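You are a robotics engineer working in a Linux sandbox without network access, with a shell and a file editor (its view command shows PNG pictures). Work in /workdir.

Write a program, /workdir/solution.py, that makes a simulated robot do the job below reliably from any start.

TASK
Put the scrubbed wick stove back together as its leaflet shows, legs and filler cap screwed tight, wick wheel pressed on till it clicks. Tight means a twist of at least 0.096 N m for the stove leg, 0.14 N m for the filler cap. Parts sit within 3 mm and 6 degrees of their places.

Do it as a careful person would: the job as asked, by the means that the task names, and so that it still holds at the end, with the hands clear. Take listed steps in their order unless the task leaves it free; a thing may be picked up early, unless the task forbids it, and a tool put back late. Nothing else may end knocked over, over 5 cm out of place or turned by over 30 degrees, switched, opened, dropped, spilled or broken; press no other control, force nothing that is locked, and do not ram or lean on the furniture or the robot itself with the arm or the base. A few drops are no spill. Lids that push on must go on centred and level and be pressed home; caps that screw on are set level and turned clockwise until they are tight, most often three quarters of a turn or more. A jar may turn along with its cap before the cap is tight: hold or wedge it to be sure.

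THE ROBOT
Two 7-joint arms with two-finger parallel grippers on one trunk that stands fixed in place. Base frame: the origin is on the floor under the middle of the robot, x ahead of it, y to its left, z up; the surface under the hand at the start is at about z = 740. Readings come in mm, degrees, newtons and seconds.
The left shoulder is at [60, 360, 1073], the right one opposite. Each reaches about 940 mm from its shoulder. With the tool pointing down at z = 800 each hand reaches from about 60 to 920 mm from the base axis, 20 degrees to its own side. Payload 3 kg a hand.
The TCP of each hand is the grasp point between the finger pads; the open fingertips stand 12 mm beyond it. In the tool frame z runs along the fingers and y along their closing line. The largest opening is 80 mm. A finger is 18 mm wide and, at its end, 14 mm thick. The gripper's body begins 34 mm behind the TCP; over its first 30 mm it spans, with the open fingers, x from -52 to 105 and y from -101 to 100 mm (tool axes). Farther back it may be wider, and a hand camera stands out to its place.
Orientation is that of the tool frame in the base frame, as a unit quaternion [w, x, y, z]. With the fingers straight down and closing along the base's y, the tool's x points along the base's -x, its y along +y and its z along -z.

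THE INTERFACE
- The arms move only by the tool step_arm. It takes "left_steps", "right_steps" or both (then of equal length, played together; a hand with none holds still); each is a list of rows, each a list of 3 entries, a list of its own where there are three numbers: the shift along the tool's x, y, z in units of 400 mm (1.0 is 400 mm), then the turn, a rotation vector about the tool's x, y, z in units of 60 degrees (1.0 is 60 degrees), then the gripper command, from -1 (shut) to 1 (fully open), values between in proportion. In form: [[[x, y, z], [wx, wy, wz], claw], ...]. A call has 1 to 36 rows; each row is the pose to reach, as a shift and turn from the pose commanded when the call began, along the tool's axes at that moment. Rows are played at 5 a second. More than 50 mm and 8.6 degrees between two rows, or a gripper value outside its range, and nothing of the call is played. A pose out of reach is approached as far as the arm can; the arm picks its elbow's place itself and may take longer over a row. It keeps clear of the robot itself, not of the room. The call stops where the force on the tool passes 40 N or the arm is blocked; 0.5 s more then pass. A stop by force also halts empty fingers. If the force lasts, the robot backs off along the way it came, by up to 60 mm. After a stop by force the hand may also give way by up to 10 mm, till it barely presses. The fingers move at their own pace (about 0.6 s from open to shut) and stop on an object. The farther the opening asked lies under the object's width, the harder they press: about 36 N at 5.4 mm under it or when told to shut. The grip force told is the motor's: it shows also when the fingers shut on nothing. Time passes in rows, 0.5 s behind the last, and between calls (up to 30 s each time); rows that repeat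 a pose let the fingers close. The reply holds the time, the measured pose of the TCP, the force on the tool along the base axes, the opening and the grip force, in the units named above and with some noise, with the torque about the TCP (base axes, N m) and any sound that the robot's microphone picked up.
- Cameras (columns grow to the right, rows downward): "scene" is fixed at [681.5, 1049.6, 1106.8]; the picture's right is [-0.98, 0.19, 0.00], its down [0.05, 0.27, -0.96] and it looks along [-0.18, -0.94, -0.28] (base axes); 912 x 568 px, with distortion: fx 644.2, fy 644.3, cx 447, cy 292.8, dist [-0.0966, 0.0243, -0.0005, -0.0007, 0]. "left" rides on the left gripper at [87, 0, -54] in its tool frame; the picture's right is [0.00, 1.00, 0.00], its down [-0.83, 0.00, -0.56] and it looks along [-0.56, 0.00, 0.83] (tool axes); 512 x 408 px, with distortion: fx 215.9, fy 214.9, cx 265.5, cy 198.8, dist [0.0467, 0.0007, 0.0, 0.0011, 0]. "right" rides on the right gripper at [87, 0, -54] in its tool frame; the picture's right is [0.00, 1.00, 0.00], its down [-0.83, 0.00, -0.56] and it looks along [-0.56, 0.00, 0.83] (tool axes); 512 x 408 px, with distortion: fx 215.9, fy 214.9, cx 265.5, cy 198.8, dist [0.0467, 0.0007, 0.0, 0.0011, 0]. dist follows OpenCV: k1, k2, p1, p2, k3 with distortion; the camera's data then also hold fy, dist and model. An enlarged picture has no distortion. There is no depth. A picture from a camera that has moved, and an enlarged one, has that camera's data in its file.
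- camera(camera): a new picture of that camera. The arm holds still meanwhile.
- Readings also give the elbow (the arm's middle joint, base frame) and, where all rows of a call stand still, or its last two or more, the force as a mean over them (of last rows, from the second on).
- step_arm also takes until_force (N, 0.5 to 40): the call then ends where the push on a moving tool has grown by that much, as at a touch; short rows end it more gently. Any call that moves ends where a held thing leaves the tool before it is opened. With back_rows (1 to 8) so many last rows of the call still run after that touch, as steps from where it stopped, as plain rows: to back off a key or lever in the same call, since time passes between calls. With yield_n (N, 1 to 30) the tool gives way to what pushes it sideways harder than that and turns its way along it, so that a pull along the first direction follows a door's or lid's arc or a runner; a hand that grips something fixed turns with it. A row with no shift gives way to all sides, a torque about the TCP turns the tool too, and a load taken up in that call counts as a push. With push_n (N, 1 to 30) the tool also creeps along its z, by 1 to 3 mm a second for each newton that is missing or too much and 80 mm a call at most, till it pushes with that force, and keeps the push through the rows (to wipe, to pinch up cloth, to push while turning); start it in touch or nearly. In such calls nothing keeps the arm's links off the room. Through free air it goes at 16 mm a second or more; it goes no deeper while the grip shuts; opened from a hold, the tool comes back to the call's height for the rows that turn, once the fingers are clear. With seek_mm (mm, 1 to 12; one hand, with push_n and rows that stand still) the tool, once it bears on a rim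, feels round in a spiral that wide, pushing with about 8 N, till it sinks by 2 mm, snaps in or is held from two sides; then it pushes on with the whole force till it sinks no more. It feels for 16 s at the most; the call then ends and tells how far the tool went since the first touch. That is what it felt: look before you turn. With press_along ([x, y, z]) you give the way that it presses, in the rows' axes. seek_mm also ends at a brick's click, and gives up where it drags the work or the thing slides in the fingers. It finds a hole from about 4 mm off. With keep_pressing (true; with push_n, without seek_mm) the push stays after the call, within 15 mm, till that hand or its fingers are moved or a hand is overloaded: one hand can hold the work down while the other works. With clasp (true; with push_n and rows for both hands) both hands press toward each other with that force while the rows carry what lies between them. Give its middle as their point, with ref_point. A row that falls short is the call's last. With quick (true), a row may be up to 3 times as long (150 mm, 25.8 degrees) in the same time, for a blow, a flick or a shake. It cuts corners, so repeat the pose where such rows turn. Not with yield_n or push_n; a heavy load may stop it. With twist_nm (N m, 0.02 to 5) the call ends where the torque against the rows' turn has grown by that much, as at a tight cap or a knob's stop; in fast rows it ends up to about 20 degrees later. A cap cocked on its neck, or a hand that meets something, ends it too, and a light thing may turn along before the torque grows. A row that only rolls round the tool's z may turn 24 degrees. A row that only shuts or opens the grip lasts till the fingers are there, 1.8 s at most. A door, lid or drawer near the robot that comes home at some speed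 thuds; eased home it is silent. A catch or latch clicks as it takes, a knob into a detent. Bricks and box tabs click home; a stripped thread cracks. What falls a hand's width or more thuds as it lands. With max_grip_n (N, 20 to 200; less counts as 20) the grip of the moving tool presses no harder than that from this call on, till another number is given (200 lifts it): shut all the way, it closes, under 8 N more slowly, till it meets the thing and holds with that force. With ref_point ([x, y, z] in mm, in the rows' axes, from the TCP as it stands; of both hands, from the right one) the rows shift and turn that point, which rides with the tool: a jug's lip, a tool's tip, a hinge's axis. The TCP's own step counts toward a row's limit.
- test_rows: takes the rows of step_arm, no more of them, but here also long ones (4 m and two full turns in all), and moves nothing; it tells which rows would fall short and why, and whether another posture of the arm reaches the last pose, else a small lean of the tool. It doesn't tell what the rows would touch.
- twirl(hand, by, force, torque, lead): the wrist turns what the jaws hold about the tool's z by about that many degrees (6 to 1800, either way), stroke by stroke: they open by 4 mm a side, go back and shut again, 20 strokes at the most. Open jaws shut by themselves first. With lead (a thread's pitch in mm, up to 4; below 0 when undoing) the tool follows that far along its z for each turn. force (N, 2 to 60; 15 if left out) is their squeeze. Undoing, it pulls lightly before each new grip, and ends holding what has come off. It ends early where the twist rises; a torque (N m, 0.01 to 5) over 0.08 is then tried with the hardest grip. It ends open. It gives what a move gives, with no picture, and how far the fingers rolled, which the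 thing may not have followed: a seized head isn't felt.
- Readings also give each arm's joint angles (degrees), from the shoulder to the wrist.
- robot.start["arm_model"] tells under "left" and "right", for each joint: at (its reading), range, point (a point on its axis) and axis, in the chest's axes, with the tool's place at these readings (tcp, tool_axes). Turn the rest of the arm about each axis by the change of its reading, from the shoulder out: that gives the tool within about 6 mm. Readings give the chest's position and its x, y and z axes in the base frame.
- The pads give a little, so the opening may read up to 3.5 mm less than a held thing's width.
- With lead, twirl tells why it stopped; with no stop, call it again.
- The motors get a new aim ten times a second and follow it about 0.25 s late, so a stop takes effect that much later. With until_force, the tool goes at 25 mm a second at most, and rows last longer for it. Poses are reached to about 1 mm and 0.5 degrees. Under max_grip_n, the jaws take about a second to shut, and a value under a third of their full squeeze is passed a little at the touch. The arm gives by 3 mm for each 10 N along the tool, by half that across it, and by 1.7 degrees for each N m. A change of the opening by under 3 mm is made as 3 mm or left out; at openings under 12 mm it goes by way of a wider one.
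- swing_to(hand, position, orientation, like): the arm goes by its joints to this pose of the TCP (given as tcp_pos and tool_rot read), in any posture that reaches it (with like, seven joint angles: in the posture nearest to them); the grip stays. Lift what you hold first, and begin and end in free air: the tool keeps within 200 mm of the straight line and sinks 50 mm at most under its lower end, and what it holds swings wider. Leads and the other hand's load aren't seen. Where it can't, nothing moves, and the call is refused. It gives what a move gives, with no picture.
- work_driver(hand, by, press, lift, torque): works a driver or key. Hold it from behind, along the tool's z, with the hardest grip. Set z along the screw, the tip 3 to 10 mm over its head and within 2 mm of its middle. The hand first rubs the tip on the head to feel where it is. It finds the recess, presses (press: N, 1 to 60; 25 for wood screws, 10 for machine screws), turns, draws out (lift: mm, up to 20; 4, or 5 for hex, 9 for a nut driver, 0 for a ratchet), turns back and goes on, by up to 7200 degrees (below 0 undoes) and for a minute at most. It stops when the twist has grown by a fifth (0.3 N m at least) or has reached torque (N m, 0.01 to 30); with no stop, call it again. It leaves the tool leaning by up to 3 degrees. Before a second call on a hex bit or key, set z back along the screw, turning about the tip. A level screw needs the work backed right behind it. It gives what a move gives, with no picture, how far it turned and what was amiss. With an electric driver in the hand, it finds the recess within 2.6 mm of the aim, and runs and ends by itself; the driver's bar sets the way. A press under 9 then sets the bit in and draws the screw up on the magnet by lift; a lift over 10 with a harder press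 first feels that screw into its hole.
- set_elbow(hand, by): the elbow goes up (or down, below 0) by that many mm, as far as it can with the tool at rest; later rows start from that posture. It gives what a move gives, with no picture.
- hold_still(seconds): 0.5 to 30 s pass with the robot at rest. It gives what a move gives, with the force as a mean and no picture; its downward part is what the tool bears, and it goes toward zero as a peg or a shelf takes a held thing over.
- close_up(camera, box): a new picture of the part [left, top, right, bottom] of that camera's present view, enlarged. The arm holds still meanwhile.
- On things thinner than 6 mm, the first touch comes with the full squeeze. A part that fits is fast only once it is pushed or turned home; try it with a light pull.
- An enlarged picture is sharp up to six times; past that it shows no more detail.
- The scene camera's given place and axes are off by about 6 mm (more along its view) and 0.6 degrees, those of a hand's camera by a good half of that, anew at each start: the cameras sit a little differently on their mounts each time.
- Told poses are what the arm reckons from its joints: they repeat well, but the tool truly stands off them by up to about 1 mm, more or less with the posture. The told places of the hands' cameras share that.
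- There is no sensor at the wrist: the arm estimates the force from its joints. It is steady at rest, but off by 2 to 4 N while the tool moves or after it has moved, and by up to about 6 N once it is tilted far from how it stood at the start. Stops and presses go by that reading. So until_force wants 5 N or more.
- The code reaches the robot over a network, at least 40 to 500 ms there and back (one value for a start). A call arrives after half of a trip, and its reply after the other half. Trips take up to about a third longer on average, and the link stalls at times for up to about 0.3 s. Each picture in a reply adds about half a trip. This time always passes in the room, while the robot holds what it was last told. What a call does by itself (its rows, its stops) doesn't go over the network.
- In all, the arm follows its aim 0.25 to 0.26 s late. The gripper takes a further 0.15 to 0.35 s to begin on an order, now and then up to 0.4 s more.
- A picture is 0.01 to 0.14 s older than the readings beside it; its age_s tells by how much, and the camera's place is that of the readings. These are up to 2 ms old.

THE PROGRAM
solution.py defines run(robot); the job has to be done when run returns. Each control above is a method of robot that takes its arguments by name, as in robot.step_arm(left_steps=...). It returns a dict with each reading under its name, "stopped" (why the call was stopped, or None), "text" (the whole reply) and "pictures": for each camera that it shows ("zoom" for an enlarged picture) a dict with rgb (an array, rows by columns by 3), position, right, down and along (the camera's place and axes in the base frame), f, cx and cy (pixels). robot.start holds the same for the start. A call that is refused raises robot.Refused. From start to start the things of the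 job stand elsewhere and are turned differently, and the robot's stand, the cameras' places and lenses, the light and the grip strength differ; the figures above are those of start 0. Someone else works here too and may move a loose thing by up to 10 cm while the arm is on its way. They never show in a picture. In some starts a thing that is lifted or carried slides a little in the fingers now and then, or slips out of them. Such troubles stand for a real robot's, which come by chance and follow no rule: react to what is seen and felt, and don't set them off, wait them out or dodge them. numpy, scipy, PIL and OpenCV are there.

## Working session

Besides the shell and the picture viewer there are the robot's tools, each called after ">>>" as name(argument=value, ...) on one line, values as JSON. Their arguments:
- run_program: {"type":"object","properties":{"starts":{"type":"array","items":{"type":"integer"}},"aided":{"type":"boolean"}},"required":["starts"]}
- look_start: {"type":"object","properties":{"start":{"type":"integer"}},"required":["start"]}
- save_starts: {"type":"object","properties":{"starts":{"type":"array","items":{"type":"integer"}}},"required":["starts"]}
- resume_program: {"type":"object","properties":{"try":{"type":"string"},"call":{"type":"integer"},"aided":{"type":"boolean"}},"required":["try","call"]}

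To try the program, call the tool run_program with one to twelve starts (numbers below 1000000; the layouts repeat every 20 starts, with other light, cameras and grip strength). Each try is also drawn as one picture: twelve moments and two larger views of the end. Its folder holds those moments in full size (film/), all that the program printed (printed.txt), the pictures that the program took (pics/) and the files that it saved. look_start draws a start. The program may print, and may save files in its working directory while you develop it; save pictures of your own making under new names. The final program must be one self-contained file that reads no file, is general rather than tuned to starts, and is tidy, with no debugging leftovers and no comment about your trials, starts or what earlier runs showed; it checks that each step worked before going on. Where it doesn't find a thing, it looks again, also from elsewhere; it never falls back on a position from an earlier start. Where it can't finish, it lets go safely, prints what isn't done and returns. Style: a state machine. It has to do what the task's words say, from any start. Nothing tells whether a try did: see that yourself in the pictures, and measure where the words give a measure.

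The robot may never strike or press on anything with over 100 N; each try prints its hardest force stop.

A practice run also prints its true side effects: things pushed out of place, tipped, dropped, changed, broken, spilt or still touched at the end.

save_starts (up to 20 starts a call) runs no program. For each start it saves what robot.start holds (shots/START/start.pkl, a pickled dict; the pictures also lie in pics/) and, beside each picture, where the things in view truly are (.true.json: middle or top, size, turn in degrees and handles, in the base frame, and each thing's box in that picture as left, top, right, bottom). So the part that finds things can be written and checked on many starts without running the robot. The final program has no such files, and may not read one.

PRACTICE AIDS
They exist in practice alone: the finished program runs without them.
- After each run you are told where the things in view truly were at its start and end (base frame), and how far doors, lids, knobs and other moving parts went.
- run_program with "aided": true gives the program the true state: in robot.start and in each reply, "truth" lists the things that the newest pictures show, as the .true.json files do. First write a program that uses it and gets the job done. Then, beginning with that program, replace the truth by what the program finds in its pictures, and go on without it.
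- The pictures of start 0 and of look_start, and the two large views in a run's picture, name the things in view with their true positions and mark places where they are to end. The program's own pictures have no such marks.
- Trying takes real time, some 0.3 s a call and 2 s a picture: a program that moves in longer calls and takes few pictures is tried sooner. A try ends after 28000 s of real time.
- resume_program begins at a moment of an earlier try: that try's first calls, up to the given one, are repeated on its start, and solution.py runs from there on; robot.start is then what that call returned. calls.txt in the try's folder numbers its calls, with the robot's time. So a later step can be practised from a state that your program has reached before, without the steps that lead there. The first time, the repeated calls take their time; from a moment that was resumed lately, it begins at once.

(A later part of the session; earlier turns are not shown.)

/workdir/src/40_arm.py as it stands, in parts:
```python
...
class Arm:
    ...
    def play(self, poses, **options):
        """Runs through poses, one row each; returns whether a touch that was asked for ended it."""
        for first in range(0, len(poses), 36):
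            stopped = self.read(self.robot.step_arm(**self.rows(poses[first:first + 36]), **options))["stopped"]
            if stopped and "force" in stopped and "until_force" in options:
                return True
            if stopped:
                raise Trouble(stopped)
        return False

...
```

```bash
cd /workdir; for s in 403 419; do echo "=== $s"; grep -v "^    #.*set_elbow\|CHOOSE $\|stove \|in hand\|until_force': 18\|RELEASE\|CARRY\|SEAT \|PICK \|PLAN " runs/028_start$s/log.txt | awk '/LOCATE wick holder/{p=1} p' | sed 's/step_arm //; s/until_force/uf/' | cut -c1-230 | head -110; done
```

```text
=== 403
[35] #191 t432 r1525 LOCATE wick holder
    at [323.04 217.7  745.36] by [6.1  0.3  0.21] tilt 89.1 like 0.86 21s
[38] #195 t442 r1546 LOCATE wick holder
    at [326.25 119.9  759.08] by [-0.55  0.   -0.05] tilt 0.0 like 0.97 12s
    left cost 4.5 yaw -30>-30 lean 0>0 home True -> PICK
    last look [0.26 0.25 0.  ] width 10.8 joints [ 26.  10.  12. 162. -14.   9.  22.]
    #216 {'uf': 7} p[486.3, -74.1, 835.3] F[1.0, 1.4, -0.7] w10.8 
    left 0.1 side [-0.41 -0.47] F [ 1.   1.4 -0.7]
[44] #218 t493 r1614 VERIFY wick holder
    sits [ 31.73 -18.46  51.43] tilt 0.0 support 0.92 CHOOSE
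[46] #223 t502 r1624 LOCATE wick holder
    at [373.51 123.05 769.08] by [-0.16  0.32 -0.77] tilt 0.0 like 0.96 9s
    left cost 3.9 yaw -59>-59 lean 0>0 home True -> PICK
    last look [ 0.02 -0.02 -0.  ] width 10.8 joints [ 16.  12.  17. 156. -15.  12. -11.]
    #245 {'uf': 7} p[454.6, -93.0, 834.6] F[1.1, 1.5, 0.8] w10.8 
    left -0.0 side [ 0.08 -0.49] F [1.1 1.5 0.8]
[52] #247 t547 r1691 VERIFY wick holder
    sits [ -0.02 -36.91  51.51] tilt 0.0 support 0.90 CHOOSE
[54] #252 t555 r1700 LOCATE wick holder
    at [353.19 166.05 769.08] by [-0.6  0.3 -0. ] tilt 0.0 like 0.99 9s
    #260 swing_to {'hand': 'left', 'position': [449.8, 364.7, 1280.3], 'orientation': [0.0, 0.0, 1.0, 0.0], 'like': [-1.42, -28.65, 0.57, 116.43, 0.16, 92.1, -0.92]} p[449.5, 364.4, 1280.2] F[0.7, -0.2, -0.4] w79.8 
    right cost 4.6 yaw 52>51 lean 0>0 home True -> PICK
    last look [-0.3  -0.28 -0.  ] width 11.0 joints [ 47.  34.  13. 115. -14.  33.  18.]
    #278 {'uf': 7} p[486.7, -36.2, 837.9] F[-0.4, -2.0, 0.2] w10.8 
    left -0.3 side [-0.    0.19] F [-0.4 -2.   0.2]
[60] #280 t612 r1778 VERIFY wick holder
    sits [32.12 18.68 51.04] tilt 0.0 support 0.95 CHOOSE
[62] #285 t627 r1793 LOCATE wick holder
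    at [365.57 223.   769.08] by [-0.13  0.16 -0.01] tilt 0.0 like 0.82 10s
    left cost 10.5 yaw -88>-70 lean 30>30 home True -> PICK
    last look [ 0.23  0.42 -0.  ] width 10.8 joints [ 16.   9.  15. 154. -42.  43. -20.]
    #307 {'uf': 7} p[422.0, -36.8, 840.8] F[0.3, 0.9, -0.9] w10.5 
    left -0.5 side [0.44 0.15] F [ 0.3  0.9 -0.9]
[68] #309 t675 r1853 VERIFY wick holder
    sits [-31.84  18.59  51.16] tilt 0.0 support 0.90 CHOOSE
[70] #313 t682 r1861 LOCATE wick holder
    at [358.44 396.93 759.08] by [-0.28 -0.19 -0.  ] tilt 0.0 like 0.97 9s
    #318 test_rows left hand would fall short: row 15, 16, 17, 18, 19, 20, 21 (row 15: the arm would meet the robot's body; short by 4.0 mm and 40.0 degrees; another pos
    #320 test_rows left hand would fall short: row 15, 16, 17, 18, 19, 20 (row 15: the arm would meet the robot's body; short by 4.0 mm and 40.0 degrees; another posture
    left cost 7.8 yaw -94>-50 lean 15>15 home True -> PICK
    last look [ 0.07 -0.66 -0.  ] width 10.8 joints [  12.    6.  -16.  165.   55.   20. -152.]
    #337 {'uf': 7} p[422.5, -74.8, 836.3] F[1.3, 2.0, 0.2] w10.8 
    left 0.0 side [-0.36  0.12] F [1.3 2.  0.2]
[76] #339 t731 r1932 VERIFY wick holder
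    sits [-32.28 -18.51  51.23] tilt 0.0 support 0.91 CHOOSE
[78] #343 t739 r1942 LOCATE wick holder
    at [322.95 217.97 745.3 ] by [-0.08  0.27 -0.06] tilt 89.3 like 0.80 16s
    #351 swing_to {'hand': 'left', 'position': [450.4, 364.6, 1280.9], 'orientation': [-0.0, 0.0, 1.0, 0.0], 'like': [-1.4, -28.36, 0.56, 116.06, 0.15, 92.41, -1.01]} p[450.6, 364.8, 1281.1] F[1.2, 2.4, -1.1] w79.8 
    right cost 16.0 yaw 4>-20 lean 1>0 home False -> PICK
    last look [-0.98 -0.3  -0.  ] width 10.5 joints [ 61.  40.   5. 108.  -7.  32.  67.]
    #369 {'uf': 7} p[494.8, -360.8, 766.3] F[-0.1, -2.7, 0.8] w10.5 
    left 0.5 side [-0.23  0.08] F [-0.1 -2.7  0.8]
[84] #371 t818 r2054 LOCATE wick holder
    at [ 496.12 -360.94  755.16] by [-4.88  2.06 -0.42] tilt 89.7 like 0.93 10s
    #377 test_rows left hand would fall short: row 15, 16, 17, 18, 19, 20, 21 (row 15: joint 7 at its end (1 is at the shoulder); short by 9.0 mm and 66.0 degrees; anoth
    #378 test_rows left hand would fall short: row 15, 16, 17, 18, 19, 20, 21 (row 15: joint 7 at its end (1 is at the shoulder); short by 9.0 mm and 63.0 degrees; anoth
    #379 test_rows left hand would fall short: row 15, 16, 17, 18, 19, 20, 21 (row 15: joint 7 at its end (1 is at the shoulder); short by 11.0 mm and 74.0 degrees; anot
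    right cost 13.6 yaw 80>80 lean 0>0 home False -> PICK
    last look [-0.17  0.07 -0.  ] width 39.2 joints [ 16.  19. -12. 148.  15.  15. -91.]
    #396 {'uf': 7} p[502.0, -357.1, 763.2] F[0.0, -2.8, 0.5] w39.2 
    left -0.5 side [-0.3   0.01] F [ 0.  -2.8  0.5]
[90] #398 t882 r2152 LOCATE wick holder
    at [ 501.03 -364.27  755.33] by [ 0.03 -1.27 -0.25] tilt 91.1 like 0.93 11s
    #405 test_rows left hand would fall short: row 15, 16, 17, 18, 19, 20, 21, 22 (row 15: joint 7 at its end (1 is at the shoulder); short by 9.0 mm and 64.0 degrees; a
    #406 test_rows left hand would fall short: row 15, 16, 17, 18, 19, 20, 21, 22 (row 15: joint 7 at its end (1 is at the shoulder); short by 10.0 mm and 75.0 degrees; 
    right cost 13.8 yaw -21>-20 lean 14>15 home False -> PICK
    last look [-0.01  0.38 -0.  ] width 10.5 joints [ -7.  21.   5. 138.   4.  34.  14.]
    #423 {'uf': 7} p[502.1, -363.3, 765.5] F[1.2, -1.9, 0.7] w10.5 
    left 0.1 side [0.21 0.3 ] F [ 1.2 -1.9  0.7]
[96] #425 t946 r2261 LOCATE wick holder
    at [ 501.69 -360.74  755.14] by [ 0.69  2.26 -0.43] tilt 90.3 like 0.94 10s
    #431 test_rows left hand would fall short: row 15, 16, 17, 18, 19, 20, 21 (row 15: joint 7 at its end (1 is at the shoulder); short by 9.0 mm and 66.0 degrees; anoth
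    #432 test_rows left hand would fall short: row 15, 16, 17, 18, 19, 20, 21 (row 15: joint 7 at its end (1 is at the shoulder); short by 11.0 mm and 74.0 degrees; anot
    right cost 13.5 yaw 80>80 lean 0>0 home False -> PICK
    last look [-0.43 -0.38 -0.  ] width 39.2 joints [ -3.  18.   3. 147.  -4.  13. -77.]
    #449 {'uf': 7} p[502.2, -357.6, 763.0] F[-0.2, -1.2, 0.5] w39.2 
    left -0.6 side [ 0.21 -0.02] F [-0.2 -1.2  0.5]
[102] #451 t1009 r2370 LOCATE wick holder
    at [ 501.86 -360.74  755.21] by [ 0.86  2.26 -0.37] tilt 90.6 like 0.92 10s
    #457 test_rows left hand would fall short: row 15, 16, 17, 18, 19, 20, 21, 22 (row 15: joint 7 at its end (1 is at the shoulder); short by 9.0 mm and 64.0 degrees; a
    #458 test_rows right hand would fall short: row 19, 20, 21, 22, 23, 24, 25 (row 19: joint 7 at its end (1 is at the shoulder); short by 4.0 mm and 31.0 degrees; anot
    #459 test_rows left hand would fall short: row 15, 16, 17, 18, 19, 20, 21, 22 (row 15: joint 7 at its end (1 is at the shoulder); short by 11.0 mm and 75.0 degrees; 
    right cost 13.7 yaw 79>80 lean 1>0 home False -> PICK
    last look [-0.14 -0.25 -0.  ] width 39.2 joints [  6.  19.  -4. 147.   6.  13. -83.]
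    #476 {'uf': 7} p[502.0, -357.4, 763.2] F[1.2, -4.0, 0.2] w39.2 
    left -0.4 side [-0.2  -0.14] F [ 1.2 -4.   0.2]
[108] #478 t1072 r2472 LOCATE wick holder
    at [ 498.87 -368.77  755.14] by [-2.13 -5.77 -0.44] tilt 90.3 like 0.93 11s
    #484 test_rows left hand would fall short: row 15, 16, 17, 18, 19, 20, 21 (row 15: joint 7 at its end (1 is at the shoulder); short by 9.0 mm and 65.0 degrees; anoth
    #485 test_rows left hand would fall short: row 15, 16, 17, 18, 19, 20, 21 (row 15: joint 7 at its end (1 is at the shoulder); short by 11.0 mm and 75.0 degrees; anot
    right cost 13.6 yaw 86>85 lean 0>0 home False -> PICK
    last look [-0.07 -0.23  0.  ] width 39.2 joints [ 16.  19. -14. 147.  18.  15. -99.]
    #502 {'uf': 7} p[501.2, -373.3, 763.9] F[1.0, -2.1, -0.5] w39.2 
    left 0.6 side [-0.26 -0.55] F [ 1.  -2.1 -0.5]
[114] #504 t1134 r2561 LOCATE wick holder
    at [ 501.47 -372.39  755.14] by [ 0.47  0.61 -0.44] tilt 90.3 like 0.92 11s
    #511 test_rows left hand would fall short: row 14, 15, 16, 17, 18, 19, 20, 21, 22 (row 14: joint 7 at its end (1 is at the shoulder); short by 10.0 mm and 69.0 degre
    #512 test_rows left hand would fall short: row 15, 16, 17, 18, 19, 20, 21, 22 (row 15: joint 7 at its end (1 is at the shoulder); short by 11.0 mm and 75.0 degrees; 
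    right cost 13.6 yaw 85>85 lean 0>0 home False -> PICK
    last look [-0.58  0.06  0.  ] width 39.2 joints [ -0.  18.  -1. 147.   1.  14. -87.]
    #529 {'uf': 7} p[501.8, -372.9, 763.7] F[1.4, -1.4, 1.0] w39.2 
    left -0.1 side [0.32 0.13] F [ 1.4 -1.4  1. ]
[120] #531 t1198 r2648 LOCATE wick holder
    at [ 501.05 -375.57  755.34] by [ 0.05 -2.57 -0.24] tilt 91.1 like 0.92 11s
    #537 test_rows left hand would fall short: row 14, 15, 16, 17, 18, 19, 20, 21, 22 (row 14: joint 7 at its end (1 is at the shoulder); short by 10.0 mm and 68.0 degre
    #538 test_rows left hand would fall short: row 14, 15, 16, 17, 18, 19, 20, 21, 22 (row 14: joint 7 at its end (1 is at the shoulder); short by 11.0 mm and 79.0 degre
    right cost 13.6 yaw -21>-20 lean 14>15 home False -> PICK
    last look [-0.39  0.04 -0.  ] width 10.2 joints [ -1.  22.  -2. 136.   9.  36.  10.]
    #555 {'uf': 7} p[514.8, -377.5, 767.5] F[0.8, -1.9, -0.2] w10.2 
    left -0.3 side [0.24 0.37] F [ 0.8 -1.9 -0.2]
=== 419
[29] #160 t379 r1481 LOCATE wick holder
    at [323.27 381.57 745.63] by [ 6.54  0.27 -0.03] tilt 89.6 like 0.81 20s
[32] #165 t389 r1501 LOCATE wick holder
    at [333.04  97.81 759.51] by [-0.19  0.75  0.21] tilt 0.0 like 0.90 12s
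    left cost 4.1 yaw -51>-50 lean 15>15 home True -> PICK
    last look [-0.38  0.39 -0.  ] width 10.9 joints [ 16.  15.  26. 149. -16.  34.   5.]
    #187 {'uf': 7} p[454.7, -92.4, 837.4] F[-0.1, -0.8, 0.8] w10.9 
    left -0.2 side [ 0.08 -0.03] F [-0.1 -0.8  0.8]
[38] #189 t441 r1568 VERIFY wick holder
    sits [  0.13 -37.32  51.32] tilt 0.0 support 0.90 CHOOSE
[40] #193 t448 r1577 LOCATE wick holder
    at [496.11 114.92 769.51] by [ 0.07  0.93 -0.  ] tilt 0.0 like 0.92 9s
    left cost 2.7 yaw -8>-10 lean 0>0 home True -> PICK
    last look [-0.27 -0.07 -0.  ] width 10.9 joints [ 22.  21.   6. 137.  -6.  22.  26.]
    #214 {'uf': 7} p[486.9, -73.7, 839.8] F[-0.8, 0.8, 0.3] w10.9 
    left 0.8 side [0.2  0.28] F [-0.8  0.8  0.3]
[46] #216 t492 r1644 VERIFY wick holder
    sits [ 32.21 -18.72  51.53] tilt 0.0 support 0.90 CHOOSE
[48] #221 t500 r1653 LOCATE wick holder
    at [359.31 230.61 769.51] by [ 0.6   1.47 -0.24] tilt 0.0 like 0.89 10s
    left cost 14.2 yaw -104>-120 lean 45>45 home True -> LOCATE
[50] #227 t510 r1673 LOCATE leg
    at [394.98 249.79 822.51] by [-0.06  0.01 -0.11] tilt 0.0 like 0.72 12s
    right cost 13.4 yaw 36>40 lean 0>0 home False -> PICK
    last look [ 0.58 -0.13  0.  ] width 17.9 joints [51. 37. 12. 91. -9. 52. 31.]
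    #250 {'uf': 7} p[511.3, 104.5, 877.6] F[-0.7, -0.6, -0.3] w17.9 
    left 0.4 side [ 1.12 -0.66] F [-0.7 -0.6 -0.3]
[56] #252 t560 r1747 LOCATE leg
    at [513.21 105.71 822.51] by [ 2.21  0.71 -0.5 ] tilt 0.0 like 0.76 11s
[59] #258 t576 r1766 LOCATE wick holder
    at [359.2  258.83 769.51] by [ 0.13 -0.35 -0.  ] tilt 0.0 like 0.92 10s
    left cost 6.8 yaw -92>-90 lean 15>15 home True -> PICK
    last look [ 0.09  0.4  -0.  ] width 10.9 joints [  6.   4.  11. 164. -43.  22. -33.]
    #280 {'uf': 7} p[487.1, -36.5, 838.3] F[0.1, 0.3, 0.8] w10.9 
    left 0.4 side [0.26 0.24] F [0.1 0.3 0.8]
[65] #282 t622 r1835 VERIFY wick holder
    sits [32.15 18.32 51.42] tilt 0.0 support 0.90 CHOOSE
[67] #286 t630 r1843 LOCATE wick holder
    at [443.99 260.9  769.51] by [-0.3  0.8 -0. ] tilt 0.0 like 0.89 8s
    left cost 4.6 yaw 2>-30 lean 15>15 home True -> PICK
    last look [-0.31  0.09 -0.  ] width 10.9 joints [ -7.  15.  19. 146.  -2.  35.  16.]
    #308 {'uf': 7} p[422.9, -73.9, 837.1] F[1.1, 1.2, 1.8] w10.9 
    left -0.5 side [-0.53  0.22] F [1.1 1.2 1.8]
[73] #310 t678 r1905 VERIFY wick holder
    sits [-31.83 -18.75  51.39] tilt 0.0 support 0.91 CHOOSE
[75] #314 t685 r1914 LOCATE wick holder
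    at [323.17 381.78 745.69] by [-0.1   0.22  0.05] tilt 89.4 like 0.86 17s
[78] #318 t693 r1930 LOCATE wick holder
    at [359.   230.91 769.51] by [-0.31  0.3   0.  ] tilt 0.0 like 0.96 13s
    right cost 5.3 yaw 37>40 lean 0>0 home True -> PICK
    last look [-0.05 -0.53 -0.  ] width 10.9 joints [ 55.  41.   9. 100.  -9.  39.  32.]
    #341 {'uf': 7} p[423.3, -36.8, 838.6] F[-0.6, -0.8, 2.0] w10.9 
    left -0.3 side [-0.21 -0.02] F [-0.6 -0.8  2. ]
[84] #343 t750 r2013 VERIFY wick holder
    sits [-31.87  18.74  50.83] tilt 0.0 support 0.96 CHOOSE
[86] #348 t764 r2029 LOCATE wick holder
    at [323.04 381.65 745.71] by [-0.13 -0.13  0.02] tilt 89.3 like 0.79 15s
    #355 test_rows right hand would fall short: row 14, 15, 16, 17, 18, 19 (row 14: the arm would meet the other arm; short by 24.0 mm and 129.0 degrees; another posture
    #356 test_rows right hand would fall short: row 10, 11, 12, 13 (row 10: the arm would meet the other arm; short by 37.0 mm and 129.0 degrees; another posture of the 
    right cost 18.4 yaw 2>-20 lean 1>0 home False -> PICK
    last look [-1.63 -0.1  -0.  ] width 10.7 joints [68. 68.  6. 55. -7. 58. 72.]
    #374 {'uf': 7} p[480.4, -391.0, 763.8] F[-1.0, -0.7, 1.4] w10.7 
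    left 0.0 side [0.01 0.06] F [-1.  -0.7  1.4]
[92] #376 t845 r2148 LOCATE wick holder
    at [ 488.02 -394.13  755.63] by [-2.98  0.87 -0.38] tilt 89.6 like 0.92 12s
    #382 test_rows left hand would fall short: row 15, 16, 17, 18, 19, 20, 21, 22, 23, 24, 25, 26, 27 (row 15: the arm is stretched; short by 37.0 mm and 238.0 degrees; 
    #383 test_rows left hand would fall short: row 15, 16, 17, 18, 19, 20, 21 (row 15: joint 7 at its end (1 is at the shoulder); short by 11.0 mm and 72.0 degrees; anot
    right cost 13.8 yaw 86>85 lean 0>0 home False -> PICK
    last look [ 0.1  -0.32 -0.  ] width 39.3 joints [  15.   18.  -15.  148.   19.   15. -104.]
    #401 {'uf': 7} p[561.2, -315.7, 764.5] F[-0.3, -1.7, 1.7] w39.3 
    left 0.4 side [0.   0.19] F [-0.3 -1.7  1.7]
[98] #403 t908 r2250 LOCATE wick holder
    at [ 561.24 -314.58  755.61] by [ 0.24  0.42 -0.4 ] tilt 90.4 like 0.88 11s
    #408 test_rows right hand would fall short: row 14, 15, 16, 17, 18, 19, 20, 21, 22, 23, 24, 25, 26, 27, 28, 29, 30 (row 14: joint 7 at its end (1 is at the shoulder)
    #409 test_rows right hand would fall short: row 15, 25, 26, 27, 28, 29, 30, 31 (row 15: joint 7 at its end (1 is at the shoulder); short by 1.0 mm and 68.0 degrees; 
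    right cost 12.7 yaw 85>85 lean 0>0 home False -> PICK
    last look [-0.47 -0.84 -0.  ] width 39.4 joints [ 10.  24.  -4. 136.   4.  20. -82.]
    #426 {'uf': 7} p[561.5, -314.3, 763.8] F[-0.5, -2.2, 0.5] w39.4 
    left -0.2 side [0.21 0.35] F [-0.5 -2.2  0.5]
[104] #428 t966 r2338 LOCATE wick holder
    at [ 561.12 -314.77  755.59] by [ 0.12  0.23 -0.41] tilt 90.4 like 0.89 11s
    #433 test_rows right hand would fall short: row 15, 25, 26, 27, 28, 29, 30 (row 15: joint 7 at its end (1 is at the shoulder); short by 1.0 mm and 65.0 degrees; anot
    #434 test_rows right hand would fall short: row 15, 25, 26, 27, 28, 29, 30, 31 (row 15: joint 7 at its end (1 is at the shoulder); short by 1.0 mm and 65.0 degrees; 
    right cost 12.7 yaw 85>85 lean 0>0 home False -> PICK
    last look [-0.03 -0.28 -0.  ] width 39.3 joints [ 10.  24.  -4. 136.   5.  20. -84.]
    #451 {'uf': 7} p[561.0, -315.6, 764.6] F[-1.0, -0.3, 0.7] w39.3 
    left 0.3 side [-0.17 -0.23] F [-1.  -0.3  0.7]
[110] #453 t1022 r2424 LOCATE wick holder
    at [ 560.67 -314.78  755.55] by [-0.33  0.22 -0.45] tilt 90.2 like 0.87 11s
    #458 test_rows right hand would fall short: row 15, 25, 26, 27, 28, 29, 30 (row 15: joint 7 at its end (1 is at the shoulder); short by 0.0 mm and 67.0 degrees; anot
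    #459 test_rows right hand would fall short: row 15, 25, 26, 27, 28, 29, 30, 31 (row 15: joint 7 at its end (1 is at the shoulder); short by 0.0 mm and 67.0 degrees; 
    right cost 12.6 yaw 85>85 lean 0>0 home False -> PICK
    last look [-0.17 -0.68 -0.  ] width 39.4 joints [ 10.  24.  -4. 136.   5.  20. -84.]
    #476 {'uf': 7} p[560.9, -315.4, 763.7] F[-0.1, -0.5, 2.1] w39.4 
    left -0.6 side [-0.34 -0.12] F [-0.1 -0.5  2.1]
[116] #478 t1080 r2511 LOCATE wick holder
    at [ 560.55 -314.85  755.56] by [-0.45  0.15 -0.44] tilt 90.3 like 0.87 10s
    #483 test_rows right hand would fall short: row 15, 25, 26, 27, 28, 29, 30 (row 15: joint 7 at its end (1 is at the shoulder); short by 1.0 mm and 68.0 degrees; anot
    #484 test_rows right hand would fall short: row 15, 25, 26, 27, 28, 29, 30, 31 (row 15: joint 7 at its end (1 is at the shoulder); short by 1.0 mm and 68.0 degrees; 
    right cost 12.7 yaw 85>85 lean 0>0 home False -> PICK
    last look [ 0.06 -0.41 -0.  ] width 39.4 joints [ 10.  24.  -4. 136.   5.  20. -83.]
    #501 {'uf': 7} p[561.4, -315.5, 764.1] F[-0.5, 0.6, 2.6] w39.4 
    left 0.3 side [ 0.26 -0.01] F [-0.5  0.6  2.6]
[122] #503 t1137 r2591 LOCATE wick holder
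    at [ 561.24 -314.52  755.56] by [ 0.24  0.48 -0.45] tilt 89.8 like 0.87 11s
    #508 test_rows right hand would fall short: row 15, 16, 25, 26, 27, 28, 29, 30 (row 15: joint 7 at its end (1 is at the shoulder); short by 1.0 mm and 67.0 degrees; 
    #509 test_rows right hand would fall short: row 15, 16, 25, 26, 27, 28, 29, 30, 31 (row 15: joint 7 at its end (1 is at the shoulder); short by 1.0 mm and 67.0 degre
    right cost 12.6 yaw 85>85 lean 0>0 home False -> PICK
    last look [-0.07 -0.29 -0.  ] width 39.4 joints [ 11.  24.  -5. 136.   5.  20. -84.]
    #526 {'uf': 7} p[561.4, -315.7, 763.4] F[0.1, 0.3, 1.8] w39.4 
```

```bash
cd /workdir && wc -l src/*.py && cat src/50_plan.py
```

```text
   102 src/10_geometry.py
   243 src/20_parts.py
   299 src/30_vision.py
   352 src/32_bench.py
    55 src/35_kinematics.py
   168 src/40_arm.py
   264 src/50_plan.py
   522 src/60_job.py
  2005 total


# ------------------------------------------------------------------------------------- planning


def box_points(boxes, step):
    """Points on the faces of boxes that are given by opposite corners."""
    points = []
    for low, high in boxes:
        axes = [np.linspace(a, b, int((b - a) / step) + 2) for a, b in zip(low, high)]
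        grid = np.stack(np.meshgrid(*axes), -1).reshape(-1, 3)
        points.append(grid[((grid == low) | (grid == high)).any(1)])
    return np.vstack(points)


@lru_cache
def finger_points(opening):
    return box_points(finger_boxes(opening), 3.5)


HAND_BODY = box_points([
    ((-23, -101, -45), (23, 101, -34)), ((-31, -102, -150), (31, 102, -45)),        # the gripper's housing
    ((-52, -16, -78), (-28, 16, -43)), ((-46, -46, -290), (46, 46, -107)),          # its plug; the wrist
    ((67, -13, -82), (106, 13, -49)), ((31, -8, -100), (70, 8, -70))], 9)           # the camera and its stalk
HAND_SWEEP = np.vstack([circle(0, 0, -34, radius, 24) for radius in (50, 106)])     # the housing as it rolls
FOREARM_BALL = np.vstack([[(0, 0, -40)], circle(0, 0, -28, 28, 8), circle(0, 0, 0, 40, 8)])
FOREARM_SHELL = (0, 42, 84)     # it stands out along the axis of the sixth joint, toward the other arm
MARGINS = np.array([1, 3, 6, 10, 20])
BARRED = 1000.0         # the cost of what can't be done
DETOUR = 9.0            # the cost of setting a part down on the mat to take it anew
EASY_REACH = 660        # parts are set down no farther ahead, where there is room
STEEPEST = 62           # the most that a hand may lean
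PITCHES = [*range(-150, 151, 15), -142, 142]    # between the fingers and the axis of a part
UPRIGHT_PITCHES = range(-60, 61, 15)
ENDWISE_SLANTS = [(0, 0), (-15, 0), (15, 0), (-30, 0), (30, 0), *product((-10, 0, 10), (-6, 6))]    # turn and shift
AWKWARD = 18            # the cost of a plan above which other ways are weighed
BACKING = 1.8           # in radii, how far the hand backs away from a ring that leans on it and sinks
CLEARANCE = 22          # between the things and what passes over them
GRASP_ROOMS = [(10, 0), (5, 4)]     # by how much the jaws are wider than the part when they come down, at what cost


def forearm_gaps(arm, joints, layers):
    """For rows of joint angles, how high the forearm stays above the widest layer of a relief."""
    _, points, axes = arm.chain.forward(joints)
    forearm = np.linspace(points[:, 3], points[:, 4], 7)
    skin = np.vstack([forearm - arm.sign * out * axes[:, 5] for out in FOREARM_SHELL])[..., None, :] + FOREARM_BALL
    return (skin[..., 2] - layers.under(skin)[..., -1]).min((0, 2))


def doorstep(tool, kind, part, radii=1.0):
    """From where a hand comes to a part at a pose, and leaves it: fingers go level into a ring on its side."""
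    if not kind.grip.offset or abs(part[2, 2]) > 0.5:
        return tool
    return pose(-unit(tool[:3, 2] * (1, 1, 0)) * radii * kind.shape.radius) @ tool


@dataclass
class Plan:
    """How a part gets from where it is to where it is set down."""
    cost: float
    arm: Arm
    grasp: np.ndarray           # the tool's pose at the pick
    held: np.ndarray            # the part's pose in the tool frame
    width: float                # of the part between the pads
    opening: float              # of the jaws as they come down
    origin: np.ndarray          # the part's pose where it is taken
    target: np.ndarray          # and where it is let go
    homeward: bool              # whether that is its place on the stove

    @property
    def release(self):
        return self.target @ inverse(self.held)

    def resembles(self, other):
        return self.arm is other.arm and all(np.allclose(a[:3, :3], b[:3, :3], atol=0.2) for a, b in (
            (self.grasp, other.grasp), (self.release, other.release)))


class Site:
    """Rates poses of a hand that deals with one thing among all the others."""

    def __init__(self, bench, thing=None):
        self.bench, self.thing = bench, thing
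        self.relief = bench.room.with_things(bench.others(thing))
        self.layers = self.relief.widened(*MARGINS)

    def crowding(self, poses, opening):
        """The cost of coming straight down to each pose, which grows as things get near."""
        fingers = self.layers.gaps(finger_points(opening), poses) < 0.8
        body = self.layers.gaps(HAND_BODY, poses) < 1 + MARGINS / 2
        return fingers @ (BARRED, 4, 1.5, 0.5, 0) + body @ (0, BARRED, 3, 1, 0.5)

    def strain(self, arm, poses):
        """The cost of each pose to an arm: of joints near their ends, and of its forearm near things."""
        joints, short = arm.chain.solve(poses)
        spare = abs(joints[..., None] - arm.chain.range).min(2)
        barred = (short > 1) | (forearm_gaps(arm, joints, self.layers) < MARGINS[-1])
        return (BARRED * barred + 5 * np.exp(-spare / 14).sum(1) + abs(joints[:, [2, 4]]).sum(1) / 70
                + (lean_of(poses) / 34) ** 3)

    def cost(self, arm, poses, opening):
        poses = np.asarray(poses)
        cost = BARRED * (lean_of(poses) > STEEPEST)
        for rate in (lambda some: self.crowding(some, opening), lambda some: self.strain(arm, some)):
            if (cost < BARRED).any():
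                cost[cost < BARRED] += rate(poses[cost < BARRED])
        return cost

    def holds(self, anyhow):
        """Grips of the thing, each with the frame that it lies in and the thing's pose to go with it.

        With anyhow, those count too that serve only to bring a fallen part to a better spot.
        """
        kind, shape, T = self.thing.kind, self.thing.shape, self.thing.pose
        if not kind.period:
            T = pose(T[:3, 3], EZ * heading(T[:3, 2])) @ pose(turn=EY * self.thing.tilt)
        grips = [kind.grip]
        if anyhow and self.thing.tilt > 45:
            grips += [replace(grip, tips=np.linspace(grip.band[0] - 13, grip.band[1] - 7, 9))
                      for grip in (kind.grip, kind.spare_grip) if grip]
        ends = [T] + [T @ turned(np.eye(4), EX * 180, shape.middle)] * (kind.reversible and self.thing.tilt > 45)
        holds = [(grip, end @ spin(angle), end @ spin(angle - angle % (kind.period or 1)))
                 for end in ends for grip in grips for angle in grip.angles]
        if anyhow and shape.height < 60:
            endwise, across = Grip(shape.height, (-4, 4), (-5,)), T @ pose(shape.middle, -90 * EY)
            holds += [(endwise, across @ spin(angle + slant) @ pose(EX * shift), T) for angle in (-90, 90)
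                      for slant, shift in ENDWISE_SLANTS[:None if shape.height > 4 * shape.radius else 1]]
        return [hold for hold in holds if abs(hold[1][2, 1]) <= 0.2]

    def grasps(self, pitches, anyhow):
        """Cost, tool pose, pose in the hand, width and opening for all ways to take hold of the thing."""
        kind, own, found = self.thing.kind, self.bench.ground.with_things([self.thing]).widened(0, 3), []
        for grip, frame, part in self.holds(anyhow):
            line = np.outer(np.arange(*grip.band, 0.5), EZ)
            for pitch, tip, offset in product(pitches, grip.tips, {grip.offset, -grip.offset}):
                along, aslant = polar(1, pitch)
                aim = frame @ hand_pose((0, offset, tip + max(12 * along, -7 * along) + 9 * abs(aslant)), 0, pitch)
                for room, risk in GRASP_ROOMS if lean_of(aim) <= STEEPEST else []:
                    opening = grip.width + room
                    gap = min(relief.gaps(finger_points(opening), [T])[0, 0]
                              for relief, T in ((self.layers, aim), (own, doorstep(aim, kind, part))))
                    grasp = raised(aim, max(1.5 - gap, 0))
                    x, _, z = apply(inverse(grasp) @ frame, line).T
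                    contact = 0.5 * ((abs(x) < 7.8) & (abs(z - 2.5) < 8.3)).sum()
                    if contact >= 4 and own.gaps(HAND_BODY, [grasp])[0, 1] > 2:
                        cost = risk + 18 / min(contact, 9) + 20 * abs(grasp[2, 1]) + min(abs(pitch), 30) / 20
                        cost += self.crowding([grasp, doorstep(grasp, kind, part)], opening).max()
                        found.append((cost, grasp, inverse(grasp) @ part, grip.width, opening))
                        break
        return [entry for entry in found if entry[0] < BARRED]

    def picks(self, arms, pitches, anyhow):
        """The grasps that an arm can reach, each with its cost and that arm; the first arm is preferred."""
        grasps = self.grasps(pitches, anyhow)
        poses = np.array([entry[1] for entry in grasps])
        picks = [(cost + strain + 2 * rank, arm, *grasp) for rank, arm in enumerate(arms if grasps else [])
                 for (cost, *grasp), strain in zip(grasps, self.strain(arm, poses)) if strain < BARRED]
        return sorted(picks, key=lambda pick: pick[0])

    def plans(self, arms, targets, pitches, homeward):
        """The ways to bring the thing to one of the targets."""
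        kind, plans, known, targets = self.thing.kind, [], {}, np.array(targets)
        for cost, arm, grasp, held, width, opening in self.picks(arms, pitches, not homeward) if len(targets) else []:
            cost += 0 if homeward else DETOUR
            if cost > min([BARRED] + [plan.cost + 2 for plan in plans]):
                break
            releases, key = targets @ inverse(held), (arm, *np.round(held * (20, 20, 20, 1)).flat)
            if key not in known:
                known[key] = self.cost(arm, releases, width)
                if kind.grip.offset and not homeward:
                    exits = [doorstep(T, kind, target, BACKING) for T, target in zip(releases, targets)]
                    known[key] = np.maximum(known[key], self.cost(arm, exits, width))
            costs = cost + known[key] + abs(wrap(yaw_of(releases) - yaw_of(grasp))) / 200
            plans += [Plan(costs[k], arm, grasp, held, width, opening, grasp @ held, targets[k], homeward)
                      for k in np.argsort(costs)[:2] if costs[k] < BARRED]
        return plans

    def rests(self, tilts, count=3, away_from=None):
        """Poses, at so many free spots of the mat, in which the thing can be set down."""
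        shape = self.thing.shape
        reach = shape.radius + (shape.height / 2 if any(tilts) else 0)
        free = ndimage.distance_transform_edt(abs(self.relief.heights - self.bench.level) < 1)
        spots = grid_over(*self.bench.mat, 10)
        room = np.minimum(Relief(self.relief.corner, free).under(spots) - reach, 60)
        merit = room - np.linalg.norm(spots[:, :2] - self.thing.middle[:2], axis=1) / 15 - BARRED * (room < 5)
        merit -= np.maximum(spots[:, 0] - EASY_REACH, 0) / 2
        if away_from:
            merit -= BARRED * (np.linalg.norm(spots[:, :2] - away_from.middle[:2], axis=1) < 150 + reach)
        poses = []
        for _ in range(count):
            if merit.max() < -BARRED / 2:
                break
            spot = spots[merit.argmax()]
            merit -= BARRED * (np.linalg.norm(spots - spot, axis=1) < 100)
            for yaw, tilt, roll in product(range(0, 360, 20), tilts, (0, 180) if any(tilts) else (0,)):
                T = pose(spot, EZ * yaw) @ pose(turn=EY * tilt) @ pose(-shape.middle, EZ * roll)
                poses.append(raised(T, self.bench.level + 0.5 - apply(T, shape.hull)[:, 2].min()))
        return poses

    def uprighting(self, arms):
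        """The ways to set the thing down so that it comes to stand."""
        return (self.plans(arms, self.rests([0]), PITCHES, False)
                or self.plans(arms, self.rests([self.thing.kind.steady]), PITCHES, False))

    def laying(self, arms, homes):
        """The ways to lay the thing down so that it can then be brought home or stood up."""
        if self.thing.tilt > 120:
            return self.plans(arms, self.rests([90, 105]), PITCHES, False)
        rests, ahead, outlook = self.rests([90], 6), copy(self), []
        for T in rests[::2]:
            ahead.thing = Thing(self.thing.kind, T)
            onward = ahead.plans(arms, homes, UPRIGHT_PITCHES, True) if homes else ahead.uprighting(arms)
            outlook += 2 * [min([BARRED] + [plan.cost for plan in onward])]
        limit = min([BARRED] + [cost + 4 for cost in outlook])
        return self.plans(arms, [T for T, cost in zip(rests, outlook) if cost < limit], PITCHES, False)

    def obstacle(self, arms):
        """A loose thing in the way of the grasp that the fewest of them bar; None if there is none."""
        others = self.bench.others(self.thing)
        loose = [other for other in others if other.kind.grip and not other.seated
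                 and np.linalg.norm(other.middle - self.thing.middle) < 150 + other.shape.radius]
        picks = Site(self.bench.holding(set(others) - set(loose)), self.thing).picks(arms, PITCHES, True)
        if not picks or not loose:
            return None
        bars = np.array([[site.crowding([grasp], opening)[0] >= BARRED for _, _, grasp, *_, opening in picks]
                         for other in loose for site in [Site(self.bench.holding([other]))]])
        best = np.argmin([pick[0] for pick in picks] + 5 * bars.sum(0) + BARRED * ~bars.any(0))
        return loose[bars[:, best].argmax()] if bars.any() else None

    def rise(self, points, poses, margin=20):
        """By how much the poses must be raised for the points to clear everything within margin."""
        return -self.layers.gaps(points, poses)[:, list(MARGINS).index(margin)].min()

    def lifts(self, arm, rows, load, floor):
        """By how much each row of a way must be raised for the arm and its load to pass over the things."""
        points = np.vstack([HAND_BODY[::4], finger_points(80)[::8], load[::len(load) // 300 + 1]])
        lowest, heights = np.array([apply(T, points)[:, 2].min() for T in rows]), np.array(rows)[:, 2, 3]
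        widest = self.layers.heights[..., -1:]
        things = Relief(self.layers.corner, np.where(widest < WALL_HEIGHT, widest, TABLE_HEIGHT))
        gaps = np.minimum(things.gaps(points, rows)[:, 0], forearm_gaps(arm, arm.chain.solve(rows)[0], things))
        levels = ndimage.maximum_filter1d(heights + np.maximum(CLEARANCE - gaps, floor - lowest), 3)
        arch = np.minimum(np.maximum.accumulate(levels), np.maximum.accumulate(levels[::-1])[::-1])
        return np.maximum(arch - heights, 0)

    def viewpoints(self, arm, floor):
        """Tool poses above floor for two looks at the thing from different sides."""
        shape, T = self.thing.shape, self.thing.pose
        nearest = max(170, 2.6 * shape.radius, 1.6 * shape.height)
        poses = []
        for yaw, pitch in product(range(-180, 180, 20), (-5, 12)):
            for distance in np.arange(nearest, 700, 20):
                view = arm.aimed(self.thing.middle, distance, yaw, pitch)
                if view[2, 3] > floor and self.rise(HAND_SWEEP, [view]) < -60:
                    poses.append(view)
                    break
        poses = np.array(poses)
        eyes = (poses @ arm.mount)[:, :3, 3]
        points = apply(T, shape.points[::3])
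        hidden = np.array([screened(points, eye, self.bench.others(self.thing)).mean() for eye in eyes])
        cost = self.cost(arm, poses, 80) + 8 * hidden + np.linalg.norm(eyes - self.thing.middle, axis=1) / 100
        first = np.argmin(cost + abs(wrap(yaw_of(poses) - yaw_of(arm.tool))) / 100)
        rays = np.cross(eyes - self.thing.middle, T[:3, 2]) if self.thing.tilt > 45 else eyes - self.thing.middle
        apart = np.array([angle_between(ray, rays[first]) for ray in rays])
        return poses[first], poses[np.argmin(cost + abs(apart - 42) / 6)]
```

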